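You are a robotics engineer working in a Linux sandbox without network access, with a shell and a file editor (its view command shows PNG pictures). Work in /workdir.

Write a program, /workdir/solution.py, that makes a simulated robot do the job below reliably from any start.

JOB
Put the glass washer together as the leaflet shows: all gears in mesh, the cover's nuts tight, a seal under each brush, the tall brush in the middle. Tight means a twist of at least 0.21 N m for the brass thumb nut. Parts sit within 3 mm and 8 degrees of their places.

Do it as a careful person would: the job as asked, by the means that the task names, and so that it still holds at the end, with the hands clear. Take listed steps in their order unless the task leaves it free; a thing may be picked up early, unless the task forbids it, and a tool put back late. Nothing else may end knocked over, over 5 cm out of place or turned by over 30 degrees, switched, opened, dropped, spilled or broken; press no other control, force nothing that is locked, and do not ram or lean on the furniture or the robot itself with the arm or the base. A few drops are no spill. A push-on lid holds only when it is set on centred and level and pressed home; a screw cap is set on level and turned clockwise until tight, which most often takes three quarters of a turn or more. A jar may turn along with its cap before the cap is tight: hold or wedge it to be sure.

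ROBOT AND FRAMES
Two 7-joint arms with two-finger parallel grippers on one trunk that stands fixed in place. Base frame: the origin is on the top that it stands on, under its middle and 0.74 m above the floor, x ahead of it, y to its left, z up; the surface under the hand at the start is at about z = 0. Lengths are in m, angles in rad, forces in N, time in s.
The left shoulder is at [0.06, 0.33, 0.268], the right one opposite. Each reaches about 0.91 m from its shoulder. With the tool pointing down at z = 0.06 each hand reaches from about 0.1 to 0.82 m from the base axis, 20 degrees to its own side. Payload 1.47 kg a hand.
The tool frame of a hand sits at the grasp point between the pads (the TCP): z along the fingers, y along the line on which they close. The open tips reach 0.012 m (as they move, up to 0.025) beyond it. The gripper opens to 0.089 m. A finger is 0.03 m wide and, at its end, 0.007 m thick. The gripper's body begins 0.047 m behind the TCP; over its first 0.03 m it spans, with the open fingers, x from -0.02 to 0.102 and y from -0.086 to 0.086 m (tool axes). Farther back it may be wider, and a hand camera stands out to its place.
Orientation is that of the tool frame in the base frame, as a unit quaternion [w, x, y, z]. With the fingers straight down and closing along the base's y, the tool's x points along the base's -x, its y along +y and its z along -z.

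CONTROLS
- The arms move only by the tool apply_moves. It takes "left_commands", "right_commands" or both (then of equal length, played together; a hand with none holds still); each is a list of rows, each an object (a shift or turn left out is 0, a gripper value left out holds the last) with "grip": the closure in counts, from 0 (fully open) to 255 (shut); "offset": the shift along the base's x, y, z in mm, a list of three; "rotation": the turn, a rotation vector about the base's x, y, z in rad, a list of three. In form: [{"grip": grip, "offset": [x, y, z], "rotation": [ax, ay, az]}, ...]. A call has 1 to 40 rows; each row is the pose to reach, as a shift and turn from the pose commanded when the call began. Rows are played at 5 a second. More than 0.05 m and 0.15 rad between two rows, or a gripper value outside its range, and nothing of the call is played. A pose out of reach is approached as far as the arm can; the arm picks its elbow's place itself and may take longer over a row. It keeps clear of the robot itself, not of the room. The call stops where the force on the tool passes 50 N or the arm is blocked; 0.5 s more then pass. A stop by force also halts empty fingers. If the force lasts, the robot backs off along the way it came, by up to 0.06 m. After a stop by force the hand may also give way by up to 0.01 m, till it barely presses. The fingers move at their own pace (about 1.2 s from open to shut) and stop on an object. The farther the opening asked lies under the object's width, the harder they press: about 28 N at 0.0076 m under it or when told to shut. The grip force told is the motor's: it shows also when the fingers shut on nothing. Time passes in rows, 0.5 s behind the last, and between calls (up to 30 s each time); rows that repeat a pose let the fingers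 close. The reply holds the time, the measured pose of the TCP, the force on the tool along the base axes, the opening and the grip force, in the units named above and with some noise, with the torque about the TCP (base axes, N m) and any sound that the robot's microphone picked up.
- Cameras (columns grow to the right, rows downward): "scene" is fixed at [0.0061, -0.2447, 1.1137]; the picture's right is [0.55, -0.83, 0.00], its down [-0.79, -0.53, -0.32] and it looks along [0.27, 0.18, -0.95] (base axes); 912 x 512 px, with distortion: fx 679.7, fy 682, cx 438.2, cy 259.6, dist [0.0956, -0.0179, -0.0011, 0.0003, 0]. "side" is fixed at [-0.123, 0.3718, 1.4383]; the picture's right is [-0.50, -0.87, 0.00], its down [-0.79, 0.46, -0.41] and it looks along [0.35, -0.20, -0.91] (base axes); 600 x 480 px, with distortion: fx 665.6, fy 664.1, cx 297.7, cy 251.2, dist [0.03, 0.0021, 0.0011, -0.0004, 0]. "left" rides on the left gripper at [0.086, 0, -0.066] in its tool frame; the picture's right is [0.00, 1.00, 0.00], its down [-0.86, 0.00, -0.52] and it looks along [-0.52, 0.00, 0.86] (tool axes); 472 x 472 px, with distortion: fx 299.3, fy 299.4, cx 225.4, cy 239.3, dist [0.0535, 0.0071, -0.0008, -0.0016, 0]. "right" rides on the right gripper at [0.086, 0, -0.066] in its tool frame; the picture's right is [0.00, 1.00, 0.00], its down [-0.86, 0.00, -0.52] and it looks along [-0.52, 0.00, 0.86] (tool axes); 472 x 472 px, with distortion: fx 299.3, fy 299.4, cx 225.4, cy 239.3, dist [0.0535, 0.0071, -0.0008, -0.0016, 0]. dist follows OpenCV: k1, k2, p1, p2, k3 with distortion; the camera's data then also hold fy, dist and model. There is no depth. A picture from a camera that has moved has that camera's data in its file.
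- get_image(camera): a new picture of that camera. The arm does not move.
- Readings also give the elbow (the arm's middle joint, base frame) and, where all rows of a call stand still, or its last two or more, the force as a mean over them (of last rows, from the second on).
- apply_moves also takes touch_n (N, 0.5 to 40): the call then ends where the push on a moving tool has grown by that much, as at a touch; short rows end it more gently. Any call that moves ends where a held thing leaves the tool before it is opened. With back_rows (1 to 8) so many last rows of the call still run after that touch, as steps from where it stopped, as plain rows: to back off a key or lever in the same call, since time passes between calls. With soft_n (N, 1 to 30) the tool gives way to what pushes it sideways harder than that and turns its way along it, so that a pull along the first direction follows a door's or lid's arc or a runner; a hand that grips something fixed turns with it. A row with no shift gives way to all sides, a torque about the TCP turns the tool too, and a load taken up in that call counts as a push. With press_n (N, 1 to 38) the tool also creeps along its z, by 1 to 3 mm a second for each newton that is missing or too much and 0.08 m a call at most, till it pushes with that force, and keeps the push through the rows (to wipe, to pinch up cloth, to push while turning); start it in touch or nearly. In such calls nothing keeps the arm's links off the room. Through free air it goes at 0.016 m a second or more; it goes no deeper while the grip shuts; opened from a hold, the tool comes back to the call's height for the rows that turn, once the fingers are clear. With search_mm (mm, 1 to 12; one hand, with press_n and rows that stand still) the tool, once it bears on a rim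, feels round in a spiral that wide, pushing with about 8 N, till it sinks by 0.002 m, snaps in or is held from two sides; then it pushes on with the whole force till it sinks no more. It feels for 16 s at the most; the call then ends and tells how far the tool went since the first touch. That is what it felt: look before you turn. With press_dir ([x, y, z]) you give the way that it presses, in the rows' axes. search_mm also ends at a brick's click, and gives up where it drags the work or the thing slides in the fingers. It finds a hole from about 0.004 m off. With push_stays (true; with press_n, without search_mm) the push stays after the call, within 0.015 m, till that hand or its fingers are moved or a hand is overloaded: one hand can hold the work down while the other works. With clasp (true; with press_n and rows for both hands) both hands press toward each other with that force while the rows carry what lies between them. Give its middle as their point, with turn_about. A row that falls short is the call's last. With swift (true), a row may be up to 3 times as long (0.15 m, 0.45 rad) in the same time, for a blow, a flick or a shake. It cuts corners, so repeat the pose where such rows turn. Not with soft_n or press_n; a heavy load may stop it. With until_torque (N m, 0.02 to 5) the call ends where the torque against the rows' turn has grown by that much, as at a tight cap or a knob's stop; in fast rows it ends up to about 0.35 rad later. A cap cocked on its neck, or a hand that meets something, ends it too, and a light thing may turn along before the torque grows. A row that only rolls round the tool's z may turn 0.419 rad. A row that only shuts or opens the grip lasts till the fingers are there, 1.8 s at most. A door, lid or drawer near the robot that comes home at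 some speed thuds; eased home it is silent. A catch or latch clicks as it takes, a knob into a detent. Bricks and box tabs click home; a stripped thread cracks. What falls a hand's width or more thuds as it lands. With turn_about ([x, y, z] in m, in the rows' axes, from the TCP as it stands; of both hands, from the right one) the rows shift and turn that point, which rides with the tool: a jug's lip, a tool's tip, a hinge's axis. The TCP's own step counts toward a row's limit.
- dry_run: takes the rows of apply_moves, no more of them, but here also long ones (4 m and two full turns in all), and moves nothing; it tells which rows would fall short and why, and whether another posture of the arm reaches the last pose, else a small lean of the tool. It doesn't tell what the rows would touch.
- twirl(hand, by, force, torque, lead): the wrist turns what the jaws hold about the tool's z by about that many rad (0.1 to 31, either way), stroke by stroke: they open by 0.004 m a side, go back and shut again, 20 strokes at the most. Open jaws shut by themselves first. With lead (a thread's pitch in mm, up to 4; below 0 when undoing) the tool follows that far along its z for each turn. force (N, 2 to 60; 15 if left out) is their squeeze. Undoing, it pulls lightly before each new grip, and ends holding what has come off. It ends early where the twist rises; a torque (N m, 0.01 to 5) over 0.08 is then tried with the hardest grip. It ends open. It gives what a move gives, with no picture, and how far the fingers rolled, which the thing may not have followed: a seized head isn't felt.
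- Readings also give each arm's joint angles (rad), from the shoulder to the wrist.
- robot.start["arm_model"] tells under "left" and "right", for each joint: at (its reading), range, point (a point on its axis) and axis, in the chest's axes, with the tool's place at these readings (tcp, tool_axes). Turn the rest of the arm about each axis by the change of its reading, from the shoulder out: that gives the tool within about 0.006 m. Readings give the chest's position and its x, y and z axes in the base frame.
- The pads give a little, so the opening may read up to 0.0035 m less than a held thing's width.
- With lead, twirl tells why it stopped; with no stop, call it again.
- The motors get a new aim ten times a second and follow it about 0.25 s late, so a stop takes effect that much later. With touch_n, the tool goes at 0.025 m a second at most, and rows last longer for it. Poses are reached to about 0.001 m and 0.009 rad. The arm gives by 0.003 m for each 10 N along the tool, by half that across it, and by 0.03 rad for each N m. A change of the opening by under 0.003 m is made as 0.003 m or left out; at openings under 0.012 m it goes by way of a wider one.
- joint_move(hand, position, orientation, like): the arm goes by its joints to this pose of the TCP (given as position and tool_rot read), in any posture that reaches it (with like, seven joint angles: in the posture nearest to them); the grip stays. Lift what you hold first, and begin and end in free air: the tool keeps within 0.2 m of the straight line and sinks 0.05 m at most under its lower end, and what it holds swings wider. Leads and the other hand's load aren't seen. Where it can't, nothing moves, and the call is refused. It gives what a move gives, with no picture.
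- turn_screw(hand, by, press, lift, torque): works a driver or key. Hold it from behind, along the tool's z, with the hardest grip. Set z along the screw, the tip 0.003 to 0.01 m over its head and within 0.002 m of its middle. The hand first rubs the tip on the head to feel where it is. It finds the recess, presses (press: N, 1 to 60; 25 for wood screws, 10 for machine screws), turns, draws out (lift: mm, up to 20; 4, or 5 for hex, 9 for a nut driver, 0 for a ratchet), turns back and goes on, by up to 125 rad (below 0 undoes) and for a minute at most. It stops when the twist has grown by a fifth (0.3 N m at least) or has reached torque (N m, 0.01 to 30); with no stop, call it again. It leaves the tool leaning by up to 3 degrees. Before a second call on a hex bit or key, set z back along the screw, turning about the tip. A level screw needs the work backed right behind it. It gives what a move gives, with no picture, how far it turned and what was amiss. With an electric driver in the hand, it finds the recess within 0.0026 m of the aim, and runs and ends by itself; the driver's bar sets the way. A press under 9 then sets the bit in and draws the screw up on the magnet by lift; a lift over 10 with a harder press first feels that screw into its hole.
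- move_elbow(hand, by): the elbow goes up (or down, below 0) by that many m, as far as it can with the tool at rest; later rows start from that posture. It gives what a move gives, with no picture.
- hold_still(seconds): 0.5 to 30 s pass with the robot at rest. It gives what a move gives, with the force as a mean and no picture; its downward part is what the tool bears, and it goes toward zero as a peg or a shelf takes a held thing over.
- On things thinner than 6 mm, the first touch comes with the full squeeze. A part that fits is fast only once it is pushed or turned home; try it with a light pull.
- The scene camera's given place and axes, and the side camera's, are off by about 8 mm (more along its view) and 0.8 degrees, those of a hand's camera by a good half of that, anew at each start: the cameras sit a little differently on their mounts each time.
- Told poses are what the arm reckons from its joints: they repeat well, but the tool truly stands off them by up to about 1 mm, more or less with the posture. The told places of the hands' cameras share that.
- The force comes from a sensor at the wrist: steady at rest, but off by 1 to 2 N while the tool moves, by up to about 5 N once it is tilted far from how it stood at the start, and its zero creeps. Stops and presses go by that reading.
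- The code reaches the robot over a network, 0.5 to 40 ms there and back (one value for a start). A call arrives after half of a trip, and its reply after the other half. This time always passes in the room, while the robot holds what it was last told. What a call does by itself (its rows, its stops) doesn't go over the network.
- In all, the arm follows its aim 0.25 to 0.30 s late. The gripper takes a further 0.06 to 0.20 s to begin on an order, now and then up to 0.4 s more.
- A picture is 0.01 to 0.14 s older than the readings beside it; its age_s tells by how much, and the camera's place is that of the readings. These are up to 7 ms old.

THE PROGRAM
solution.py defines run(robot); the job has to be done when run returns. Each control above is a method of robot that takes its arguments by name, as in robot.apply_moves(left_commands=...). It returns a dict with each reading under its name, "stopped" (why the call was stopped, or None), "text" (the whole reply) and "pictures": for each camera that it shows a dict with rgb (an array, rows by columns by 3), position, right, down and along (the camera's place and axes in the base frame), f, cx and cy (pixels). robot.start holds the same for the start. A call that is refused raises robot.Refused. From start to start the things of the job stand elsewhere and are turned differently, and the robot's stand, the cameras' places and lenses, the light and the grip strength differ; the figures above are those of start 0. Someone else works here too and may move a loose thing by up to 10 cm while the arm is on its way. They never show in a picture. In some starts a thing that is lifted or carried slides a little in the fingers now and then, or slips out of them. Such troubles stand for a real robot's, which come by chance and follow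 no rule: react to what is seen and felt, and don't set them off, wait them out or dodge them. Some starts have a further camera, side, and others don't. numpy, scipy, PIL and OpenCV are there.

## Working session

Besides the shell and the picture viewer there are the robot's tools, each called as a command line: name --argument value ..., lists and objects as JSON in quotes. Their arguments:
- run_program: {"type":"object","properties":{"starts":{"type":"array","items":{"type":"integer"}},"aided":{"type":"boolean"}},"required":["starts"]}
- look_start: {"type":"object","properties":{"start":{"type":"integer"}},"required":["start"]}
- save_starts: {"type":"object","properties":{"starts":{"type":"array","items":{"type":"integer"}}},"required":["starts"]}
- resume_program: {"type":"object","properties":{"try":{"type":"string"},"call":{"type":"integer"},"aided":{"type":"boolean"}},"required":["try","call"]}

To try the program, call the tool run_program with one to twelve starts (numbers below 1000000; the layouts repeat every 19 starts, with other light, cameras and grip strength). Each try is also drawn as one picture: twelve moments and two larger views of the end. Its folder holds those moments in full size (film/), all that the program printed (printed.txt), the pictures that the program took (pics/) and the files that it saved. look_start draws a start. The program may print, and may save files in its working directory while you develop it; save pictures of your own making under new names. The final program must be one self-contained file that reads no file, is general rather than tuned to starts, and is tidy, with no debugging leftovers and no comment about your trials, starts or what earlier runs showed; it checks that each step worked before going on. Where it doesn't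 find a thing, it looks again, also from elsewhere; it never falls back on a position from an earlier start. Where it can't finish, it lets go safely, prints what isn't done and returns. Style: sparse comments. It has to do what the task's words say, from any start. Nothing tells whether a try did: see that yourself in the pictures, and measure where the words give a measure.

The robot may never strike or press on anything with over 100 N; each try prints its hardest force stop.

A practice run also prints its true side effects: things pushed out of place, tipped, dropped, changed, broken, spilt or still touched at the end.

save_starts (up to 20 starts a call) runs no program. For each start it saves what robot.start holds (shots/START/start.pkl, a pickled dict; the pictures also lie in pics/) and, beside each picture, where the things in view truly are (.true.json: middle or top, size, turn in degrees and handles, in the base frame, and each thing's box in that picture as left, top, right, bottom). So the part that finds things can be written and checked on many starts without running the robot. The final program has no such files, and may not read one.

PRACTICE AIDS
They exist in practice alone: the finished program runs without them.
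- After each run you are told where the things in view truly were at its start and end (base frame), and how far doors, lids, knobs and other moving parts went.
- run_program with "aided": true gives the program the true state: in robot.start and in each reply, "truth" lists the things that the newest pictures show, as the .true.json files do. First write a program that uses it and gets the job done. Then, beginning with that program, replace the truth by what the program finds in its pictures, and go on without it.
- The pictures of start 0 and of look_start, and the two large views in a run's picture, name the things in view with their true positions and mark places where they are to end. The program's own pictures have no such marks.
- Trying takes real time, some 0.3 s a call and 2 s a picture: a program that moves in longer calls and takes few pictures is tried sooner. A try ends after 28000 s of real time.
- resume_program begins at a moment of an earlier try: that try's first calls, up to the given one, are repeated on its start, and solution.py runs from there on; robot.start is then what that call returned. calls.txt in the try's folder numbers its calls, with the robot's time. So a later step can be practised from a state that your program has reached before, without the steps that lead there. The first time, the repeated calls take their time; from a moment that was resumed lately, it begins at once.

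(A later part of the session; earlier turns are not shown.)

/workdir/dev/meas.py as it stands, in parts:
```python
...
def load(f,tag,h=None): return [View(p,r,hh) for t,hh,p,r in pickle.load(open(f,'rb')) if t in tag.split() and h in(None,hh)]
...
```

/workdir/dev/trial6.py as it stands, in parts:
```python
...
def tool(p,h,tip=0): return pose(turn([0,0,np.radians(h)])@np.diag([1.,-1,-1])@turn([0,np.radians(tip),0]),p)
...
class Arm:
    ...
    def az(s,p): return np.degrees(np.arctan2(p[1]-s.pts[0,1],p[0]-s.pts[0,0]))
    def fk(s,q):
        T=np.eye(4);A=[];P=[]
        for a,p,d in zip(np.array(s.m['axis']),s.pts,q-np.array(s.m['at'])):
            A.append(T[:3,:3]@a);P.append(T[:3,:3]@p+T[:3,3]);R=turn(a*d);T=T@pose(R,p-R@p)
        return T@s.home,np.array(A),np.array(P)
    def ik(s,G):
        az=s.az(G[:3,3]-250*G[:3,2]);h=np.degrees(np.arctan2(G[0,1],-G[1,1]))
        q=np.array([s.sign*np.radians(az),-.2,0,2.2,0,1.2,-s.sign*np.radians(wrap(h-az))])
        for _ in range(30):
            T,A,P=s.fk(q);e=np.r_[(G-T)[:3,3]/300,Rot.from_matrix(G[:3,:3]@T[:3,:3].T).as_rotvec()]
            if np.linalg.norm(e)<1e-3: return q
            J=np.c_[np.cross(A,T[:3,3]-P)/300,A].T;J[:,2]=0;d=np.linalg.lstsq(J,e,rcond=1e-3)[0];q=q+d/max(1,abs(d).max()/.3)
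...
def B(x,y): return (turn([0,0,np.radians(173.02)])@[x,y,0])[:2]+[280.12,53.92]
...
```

View /tmp/a.png

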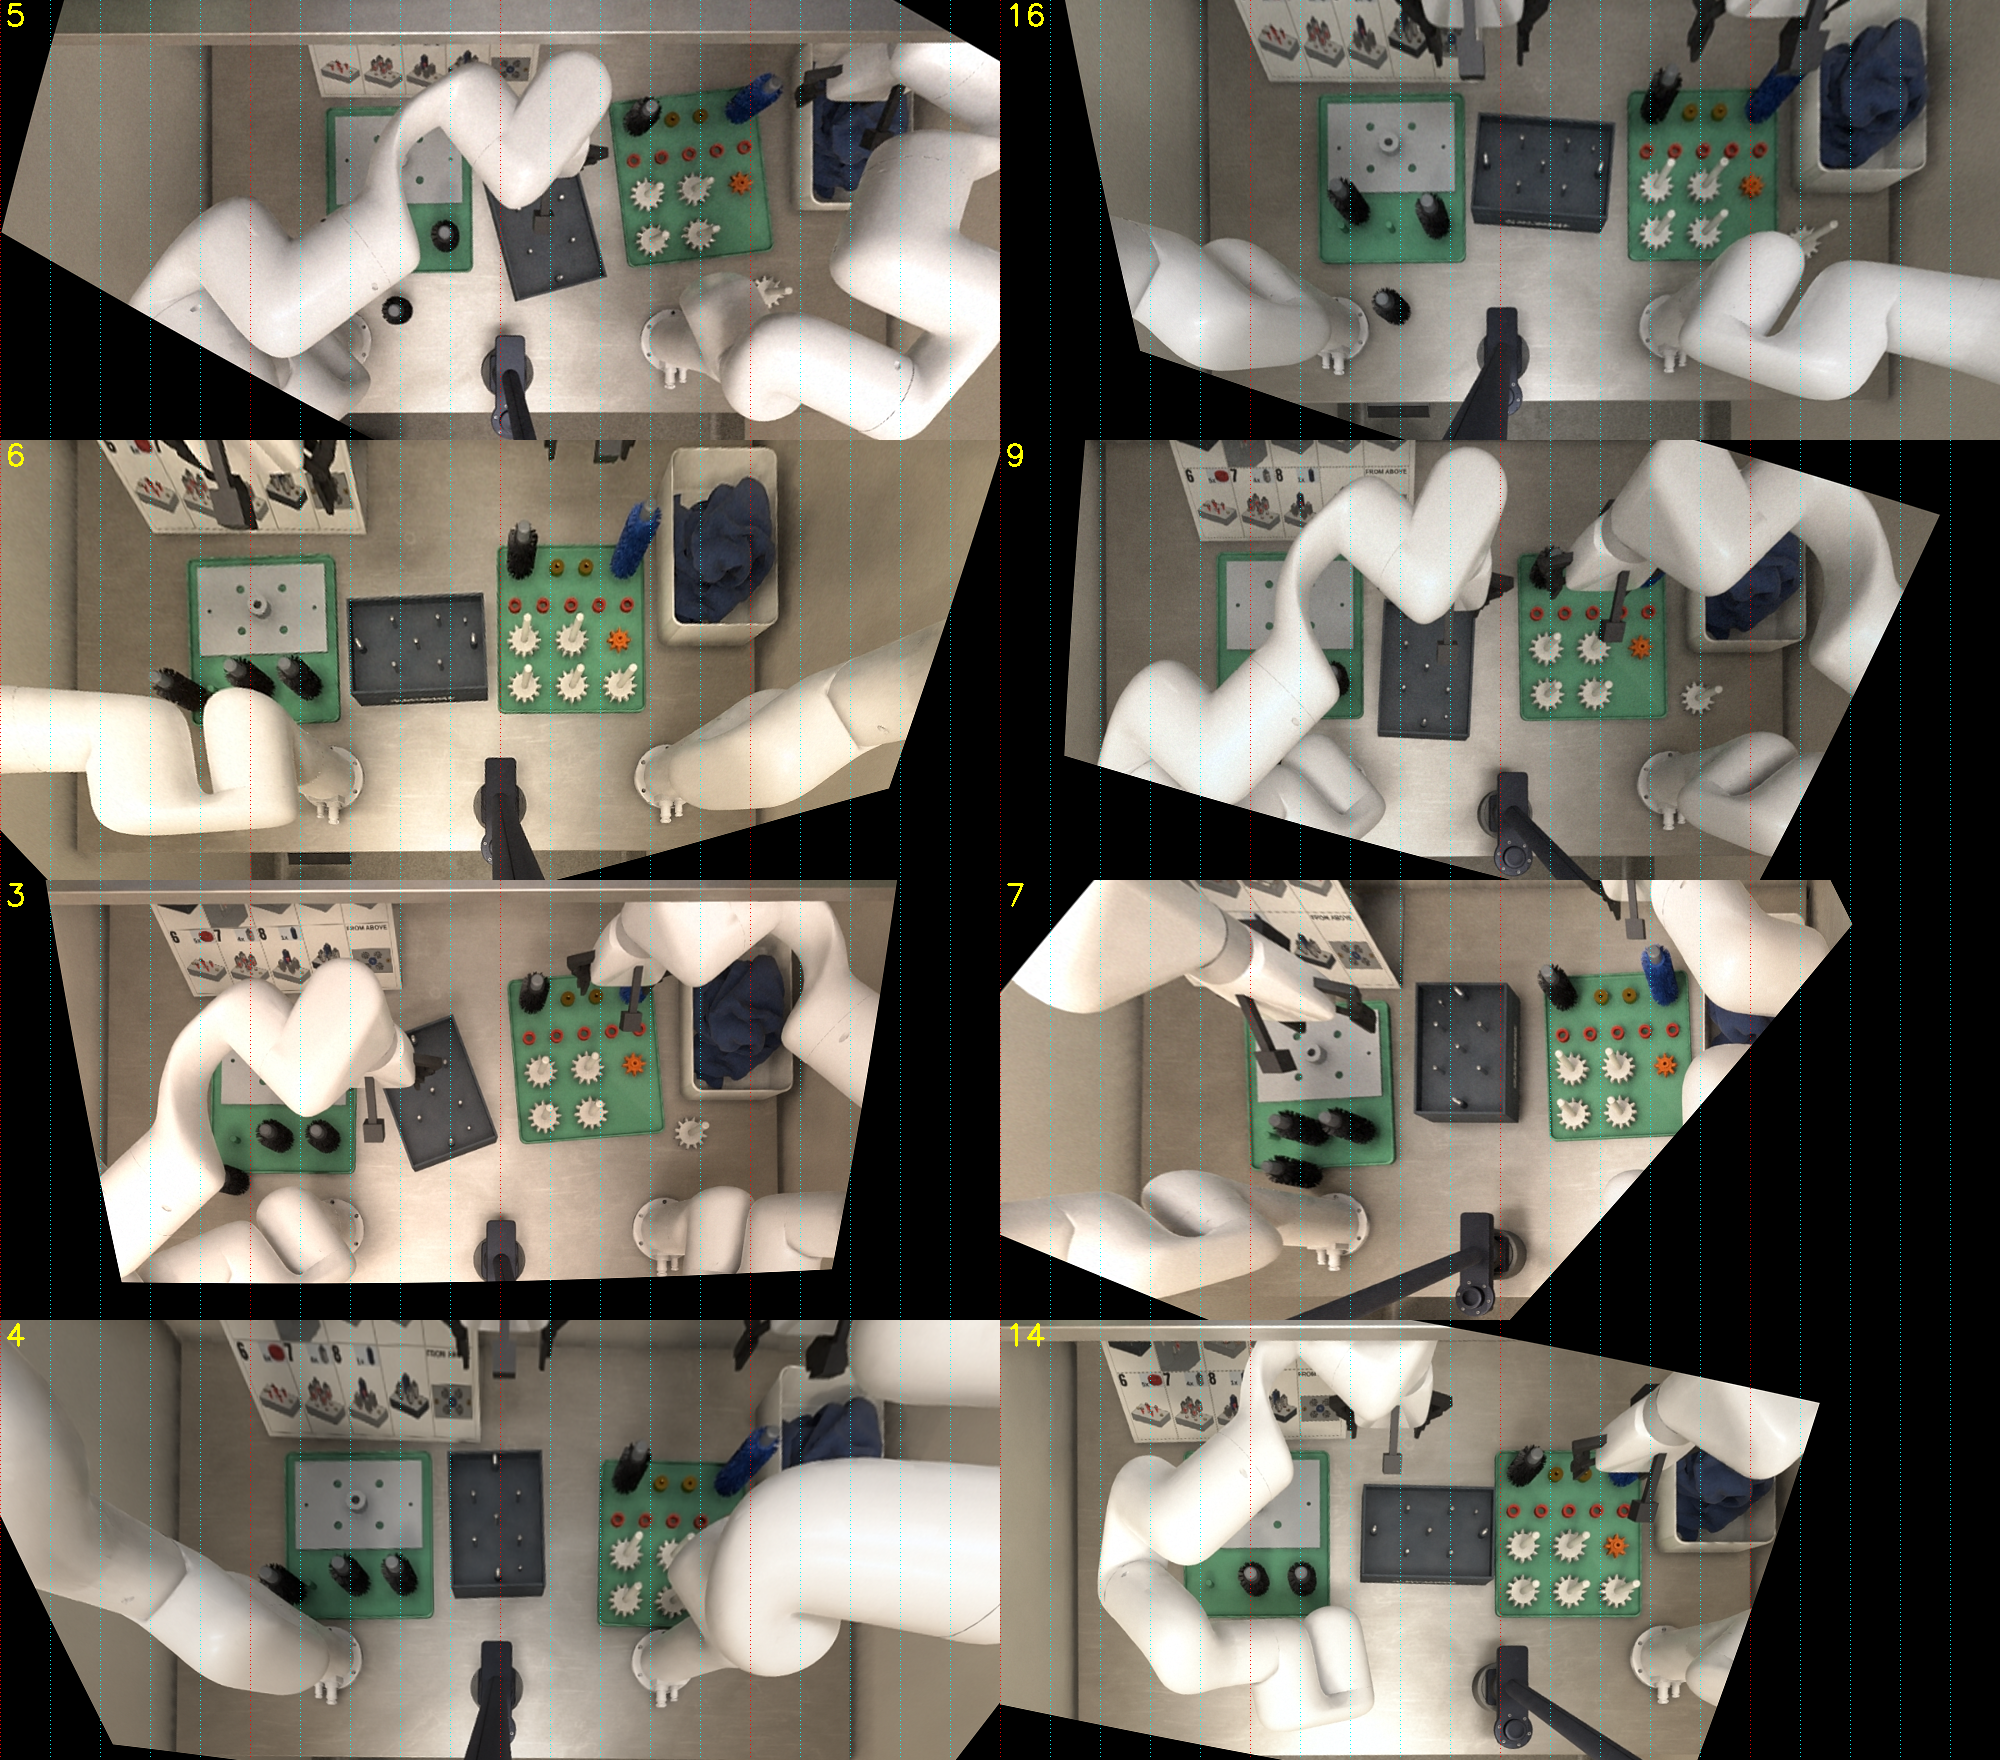

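```bash
cd /workdir
cat > /tmp/s.py <<'E'
import sys;sys.path.insert(0,'dev')
from trial6 import *
class Rb: pass
def arm(k,n):
    r=Rb();r.start=pickle.load(open(f'shots/{k}/start.pkl','rb'));return Arm(r,n)
def sim(A,q,d,w,n=40):
    for _ in range(n):
        T,a,P=A.fk(q);J=np.c_[np.cross(a,T[:3,3]-P),a].T;q=q+np.linalg.pinv(J)@np.r_[d,w]/n
    return q
A=arm(7,'right');q=sim(A,A.q,[-102.6,1,0],[0,0,0]);print(q,'seen q3 -1.098',A.fk(q)[2][3])
A=arm(0,'right');xy=B(-102.85,0);q=A.ik(tool([*xy,111],A.az(xy)+80));print(q,sim(A,q,[0,0,0],[0,0,-3]),'seen -0.27')
xy=B(102.85,0);q=A.ik(tool([*xy,111],A.az(xy)+80))
for k in range(6): q=sim(A,q,[0,0,0],[0,0,-3*(-1)**k]);print(q)
print('seen +.08 .136 .19 .23 .28 .31')
for k in range(19):
    out=[]
    for n in('right','left'):
        A=arm(k,n)
        def ext(q):
            T,a,P=A.fk(q);d=a[4]*np.sign(a[4]@(P[4]-P[3]));F=np.array([P[4]-t*d for t in range(0,343,20)]);F=F[F[:,0]>270]
            return max(abs((P[3]+t*a[3])[1]) for t in(-55,15))+58,F[:,2].max() if len(F) else 0
        for G in(tool([390,-330*A.sign,230],0),tool([*A.p[:2],min(A.p[2],240)],A.az(A.p))):
            q=A.ik(G);E=np.array([ext(A.q+(q-A.q)*t) for t in np.linspace(0,1,15)]);out+=[E[0].round(),E.max(0).round()]
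    print(k,*out)
E
python3 /tmp/s.py
```

```text
[ 1.34 -0.74 -1.12  2.3  -0.69  1.29 -2.57] seen q3 -1.098 [  65.49 -516.9   499.67]
[ 0.86  0.23 -0.    2.12 -0.    0.8  -1.4 ] [ 1.18  0.24 -0.33  2.12  0.11  0.8   1.53] seen -0.27
[ 1.28 -0.    0.01  2.42 -0.    0.73  1.6 ]
[ 1.28 -0.    0.    2.42 -0.    0.73 -1.4 ]
[ 1.28 -0.    0.01  2.42 -0.    0.73  1.6 ]
[ 1.28 -0.    0.    2.42 -0.    0.73 -1.4 ]
[ 1.28 -0.    0.01  2.42 -0.    0.73  1.6 ]
[ 1.28 -0.    0.    2.42 -0.    0.73 -1.4 ]
seen +.08 .136 .19 .23 .28 .31
0 [562. 550.] [562. 550.] [562. 550.] [562. 559.] [423. 582.] [423. 582.] [423. 582.] [423. 582.]
1 [612. 563.] [612. 565.] [612. 563.] [612. 565.] [426. 559.] [432. 559.] [426. 559.] [426. 559.]
2 [597. 535.] [597. 538.] [597. 535.] [597. 542.] [374. 562.] [403. 564.] [374. 562.] [374. 562.]
3 [522. 562.] [525. 562.] [522. 562.] [522. 562.] [545.   0.] [545. 531.] [545.   0.] [545.   0.]
4 [326. 534.] [443. 536.] [326. 534.] [436. 540.] [364. 569.] [411. 569.] [364. 569.] [364. 569.]
5 [367. 565.] [443. 565.] [367. 565.] [434. 565.] [390. 574.] [417. 574.] [390. 574.] [390. 574.]
6 [429. 557.] [456. 557.] [429. 557.] [429. 557.] [622.   0.] [622. 542.] [622.   0.] [622.   0.]
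7 [585. 533.] [591. 551.] [585. 533.] [585. 596.] [440.   0.] [440. 567.] [440.   0.] [443.   0.]
8 [552. 582.] [552. 582.] [552. 582.] [552. 582.] [454.   0.] [454. 592.] [454.   0.] [455.   0.]
9 [458.   0.] [462. 569.] [458.   0.] [460.   0.] [507.   0.] [507. 546.] [507.   0.] [507.   0.]
10 [523. 554.] [523. 554.] [523. 554.] [523. 555.] [427. 514.] [431. 514.] [427. 514.] [427. 514.]
11 [588. 542.] [588. 549.] [588. 542.] [588. 564.] [385. 569.] [410. 569.] [385. 569.] [385. 569.]
12 [528. 573.] [531. 573.] [528. 573.] [528. 574.] [530. 584.] [530. 584.] [530. 584.] [530. 584.]
13 [448. 515.] [463. 522.] [448. 515.] [448. 515.] [570. 560.] [570. 561.] [570. 560.] [570. 563.]
14 [470.   0.] [470. 549.] [470.   0.] [470.   0.] [590. 533.] [590. 543.] [590. 533.] [590. 546.]
15 [600. 564.] [600. 566.] [600. 564.] [600. 566.] [405. 547.] [419. 551.] [405. 547.] [405. 547.]
16 [612.   0.] [612. 536.] [612.   0.] [612.   0.] [409. 566.] [420. 566.] [409. 566.] [409. 566.]
17 [620. 556.] [620. 559.] [620. 556.] [620. 559.] [361. 554.] [406. 558.] [361. 554.] [361. 554.]
18 [497.   0.] [497. 573.] [497.   0.] [497.   0.] [490. 579.] [490. 579.] [490. 579.] [490. 579.]
```

```bash
cd /workdir && ls && ls dev runs
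```

```text
dev
pics
runs
shots
solution.py
start0
dev:
collect.py
lib0.py
meas.py
mont.py
show.py
t1.py
t2.py
t3.py
t4.py
t5.py
trial6.py
trial7.py

runs:
002_start6
003_start0
004_start0
005_start0
006_start0
007_start0
008_start0
008_start1
008_start2
008_start3
009_start10
009_start11
009_start14
009_start15
009_start16
009_start3
009_start4
009_start5
009_start6
009_start7
009_start8
009_start9
```

```bash
cd /workdir && cat dev/meas.py
```

```text
import numpy as np, cv2, pickle
from scipy.spatial.transform import Rotation as Rot
from scipy.optimize import least_squares
np.set_printoptions(precision=2,suppress=True,linewidth=170)
def pose(R=np.eye(3),p=(0,0,0)):
    T=np.eye(4);T[:3,:3]=R;T[:3,3]=p;return T
def twist(v): return pose(Rot.from_rotvec(np.array(v[3:6])/1000).as_matrix(),v[:3])
def flat(x,y,z,a): return pose(Rot.from_rotvec([0,0,np.radians(a)]).as_matrix(),(x,y,z))
def ap(T,X): return np.asarray(X)@T[:3,:3].T+T[:3,3]
s=0.5172;c=np.sqrt(1-s*s)
MOUNT=pose(np.array([[0,1,0],[-c,0,-s],[-s,0,c]]).T,(86.4,0,-66))
class View:
    def __init__(v,pic,r=None,h=None):
        v.pic=pic; v.rgb=pic['rgb'].astype(np.float32); v.r=r
        v.told=pose(Rot.from_matrix(np.stack([pic['right'],pic['down'],pic['along']],1)).as_matrix(),1000*np.array(pic['position']))
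        v.T=v.told
        if r:
            q=r[h+'_tool_rot']; v.tool=pose(Rot.from_quat(q[1:]+q[:1]).as_matrix(),1000*np.array(r[h+'_position'])); v.gap=1000*r[h+'_finger_gap']
    def project(v,X,T=None):
        T=v.T if T is None else T; p=v.pic
        C=(np.asarray(X,float)-T[:3,3])@T[:3,:3]; z=np.maximum(C[...,2],1); x=C[...,0]/z;y=C[...,1]/z
        k1,k2,p1,p2,k3=p['dist']; r=np.minimum(x*x+y*y,4); g=1+r*(k1+r*(k2+r*k3))
        return np.stack([p['f']*(x*g+2*p1*x*y+p2*(r+2*x*x))+p['cx'],p['fy']*(y*g+p1*(r+2*y*y)+2*p2*x*y)+p['cy']],-1)
    def ray(v,px):
        p=v.pic;K=np.array([[p['f'],0,p['cx']],[0,p['fy'],p['cy']],[0,0,1]])
        u=cv2.undistortPoints(np.array(px,float).reshape(-1,1,2),K,np.array(p['dist'],float)).reshape(-1,2)
        return np.c_[u,np.ones(len(u))]@v.T[:3,:3].T
    def at(v,px,z):
        d=v.ray(px);o=v.T[:3,3];return o+d*((z-o[2])/d[:,2])[:,None]
    def ortho(v,T,half,res):
        g=np.arange(-half,half+res/2,res);X,Y=np.meshgrid(g,-g)
        px=v.project(ap(T,np.stack([X,Y,0*X],-1))).astype(np.float32)
        return cv2.remap(v.pic['rgb'],px[...,0],px[...,1],cv2.INTER_CUBIC)
def rings(*rz,n=36,c=(0,0)):
    a=np.arange(n)*2*np.pi/n
    return np.vstack([np.c_[c[0]+r*np.cos(a),c[1]+r*np.sin(a),np.full(n,z)] for r,z in rz])
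def outline(px,step=1.5):
    h=cv2.convexHull(px.astype(np.float32),returnPoints=False)[:,0]; j=np.roll(h,-1)
    d=px[j]-px[h];L=np.linalg.norm(d,axis=1);S=np.r_[0,np.cumsum(L)]
    u=np.arange(0,min(S[-1],1e5),step);k=np.searchsorted(S,u,'right')-1
    n=np.c_[d[k,1],-d[k,0]]/L[k,None]
    return h[k],j[k],((u-S[k])/L[k])[:,None],n
CH={'bright':(.33,.34,.33),'dark':(-.33,-.34,-.33),'red':(1,-1,0),'unred':(-1,1,0),'brass':(1,0,-1),'any':None,'log':(.33,.34,.33)}
def edges(v,p,n,ch,reach,thr=4):
    u=np.arange(-reach-1,reach+1.01,.25); q=(p[:,None]+n[:,None]*u[None,:,None]).astype(np.float32)
    pr=cv2.remap(v.rgb,q[...,0],q[...,1],cv2.INTER_CUBIC,borderMode=cv2.BORDER_REPLICATE)
    if ch in('red','unred','brass'): pr=pr*250/(pr.sum(2,keepdims=True)+30)
    if ch=='log': pr=80*np.log(np.maximum(pr,0)+10)
    g=pr[:,:-6]-pr[:,6:]; u=u[3:-3]
    g=np.linalg.norm(g,axis=2)/1.7 if CH[ch] is None else g@np.array(CH[ch])
    k=np.argmax(g*np.exp(-.5*(u/reach/1.2)**2),1); i=np.arange(len(k))
    for _ in range(3):
        k=np.clip(k,1,len(u)-2); k=k+(g[i,k+1]>g[i,k])-1*(g[i,k-1]>g[i,k])
    ok=(k>0)&(k<len(u)-1); k=np.clip(k,1,len(u)-2)
    a,b,c=g[i,k-1],g[i,k],g[i,k+1]; off=u[k]+.25*np.clip(.5*(a-c)/np.minimum(a-2*b+c,-1e-6),-1,1)
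    ok&=(b>thr)&(p.min(1)>3)&(p.max(1)<468)
    return off,ok
def finger_zone(p): return (p[:,1]>285)&((p[:,0]<150)|(p[:,0]>325))
def fit(model,x0,sig,views,reaches=(5,3,2,1.5),verbose=True,skip=finger_zone):
    # model(x)-> list over views of (T,[(cloud,channel,[filter])])
    x=np.array(x0,float);x0=x.copy();sig=np.array(sig,float)
    for reach in reaches:
        obs=[]
        for v,(T,pcs) in zip(views,model(x)):
            I,J,U,N,M,K=[],[],[],[],[],[];o=0
            for k,pc in enumerate(pcs):
                px=v.project(pc[0],T);i,j,t,n=outline(px)
                if len(i):
                    X=pc[0][i]*(1-t)+pc[0][j]*t;p=v.project(X,T);keep=(p.min(1)>3)&(p.max(1)<468)&~skip(p)
                    if len(pc)>2: keep&=pc[2](X,p,n,i,j)
                    if keep.any():
                        i,j,t,n,p=i[keep],j[keep],t[keep],n[keep],p[keep]
                        off,ok=edges(v,p,n,pc[1],reach)
                        I.append(i[ok]+o);J.append(j[ok]+o);U.append(t[ok]);N.append(n[ok]);M.append((p+n*off[:,None])[ok]);K.append(np.full(ok.sum(),k))
                o+=len(px)
            obs.append([np.concatenate(a) for a in (I,J,U,N,M,K)] if I else None)
        def res(x,split=False):
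            out=[]
            for v,(T,pcs),o in zip(views,model(x),obs):
                if o is None: out.append(np.zeros(0));continue
                i,j,t,n,m,_=o;X=np.vstack([p[0] for p in pcs]);out.append(((v.project(X[i]*(1-t)+X[j]*t,T)-m)*n).sum(1))
            return out if split else np.concatenate(out)
        for it in range(2):
            r=res(x);Jm=np.stack([(res(x+1e-3*e)-r)/1e-3 for e in np.eye(len(x))],1);dx=0*x
            for _ in range(8):
                w=1/(1+((r+Jm@dx)/(reach/4))**2)
                dx=-np.linalg.solve(Jm.T@(Jm*w[:,None])+np.diag(sig**-2.),Jm.T@(w*r)+(x-x0)/sig**2)
            x=x+dx
    rs=res(x,True)
    if verbose: print('n',[len(r) for r in rs],'mad',np.array([1.48*np.median(abs(r)) if len(r) else 0 for r in rs]))
    fit.obs=obs
    return x
def draw(model,x,views,idx,out='/tmp/a.png',S=2,cols=2,crop=None):
    ims=[];m=model(x)
    for k in idx:
        v=views[k];T,pcs=m[k];im=cv2.resize(v.pic['rgb'][:,:,::-1],None,fx=S,fy=S,interpolation=cv2.INTER_CUBIC)
        for pc in pcs:
            i,j,t,n=outline(v.project(pc[0],T),2);p=v.project(pc[0][i]*(1-t)+pc[0][j]*t,T)
            for q in p: cv2.circle(im,tuple(int(a) for a in (q+.5)*S),1 if S>2 else 0,(0,255,255) if 0 else (255,0,255),-1)
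        if crop:
            c=v.project(np.vstack([p[0] for p in pcs]),T);c=(c.min(0)+c.max(0))/2*S;im=cv2.getRectSubPix(im,(crop,crop),tuple(float(a) for a in np.clip(c,0,472*S-1)))
        ims.append(im[::-1,::-1])
    while len(ims)%cols: ims.append(ims[0]*0)
    cv2.imwrite(out,np.vstack([np.hstack(ims[i:i+cols]) for i in range(0,len(ims),cols)]))
def load(f,tag,h=None): return [View(p,r,hh) for t,hh,p,r in pickle.load(open(f,'rb')) if t in tag.split() and h in(None,hh)]
def tipz(gap): return 12.14-42.04+np.sqrt(55**2-(gap/2-9)**2)
def plate(w,y0,y1,z0,z1,c): return np.array([(s*x,y,z) for s in(-1,1) for y in(y0,y1) for x,z in((w,z0),(w,z1-c),(w-c,z1))])
def inside(poly,p,m=0):
    h=cv2.convexHull(poly.astype(np.float32))[:,0];d=np.roll(h,-1,0)-h;n=np.c_[d[:,1],-d[:,0]]/np.linalg.norm(d,axis=1)[:,None]
    return ((p[:,None]-h[None])*n[None]).sum(2).max(1)<m
def fingers(v,Tc,Tt,g):
    pw,py,pz,bw,by,bz=g;out=[];t=tipz(v.gap);h=v.gap/2;Ti=np.linalg.inv(Tt)
    for s in(-1,1):
        pad=ap(Tt,plate(pw,s*(h+py),s*(h+2),t-50,t+pz,2));back=ap(Tt,plate(bw,s*(h+2),s*(h+by),t-50,t+bz,2))
        def fp(X,p,n,i,j,back=back):
            X=ap(Ti,X);return ~inside(v.project(back,Tc),p,2)&(X[:,2]>t-46)&((X[:,2]<t-5)|(abs(X[:,0])<11))&(v.gap>20)
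        def fb(X,p,n,i,j,pad=pad):
            X=ap(Ti,X);return ~inside(v.project(pad,Tc),p,2)&(X[:,2]>t-13)&((X[:,2]<t-4)|(abs(X[:,1])<h+by-.8))
        out+=[(pad,'dark',fp),(back,'dark',fb)]
    return out
noskip=lambda p:np.zeros(len(p),bool)
```

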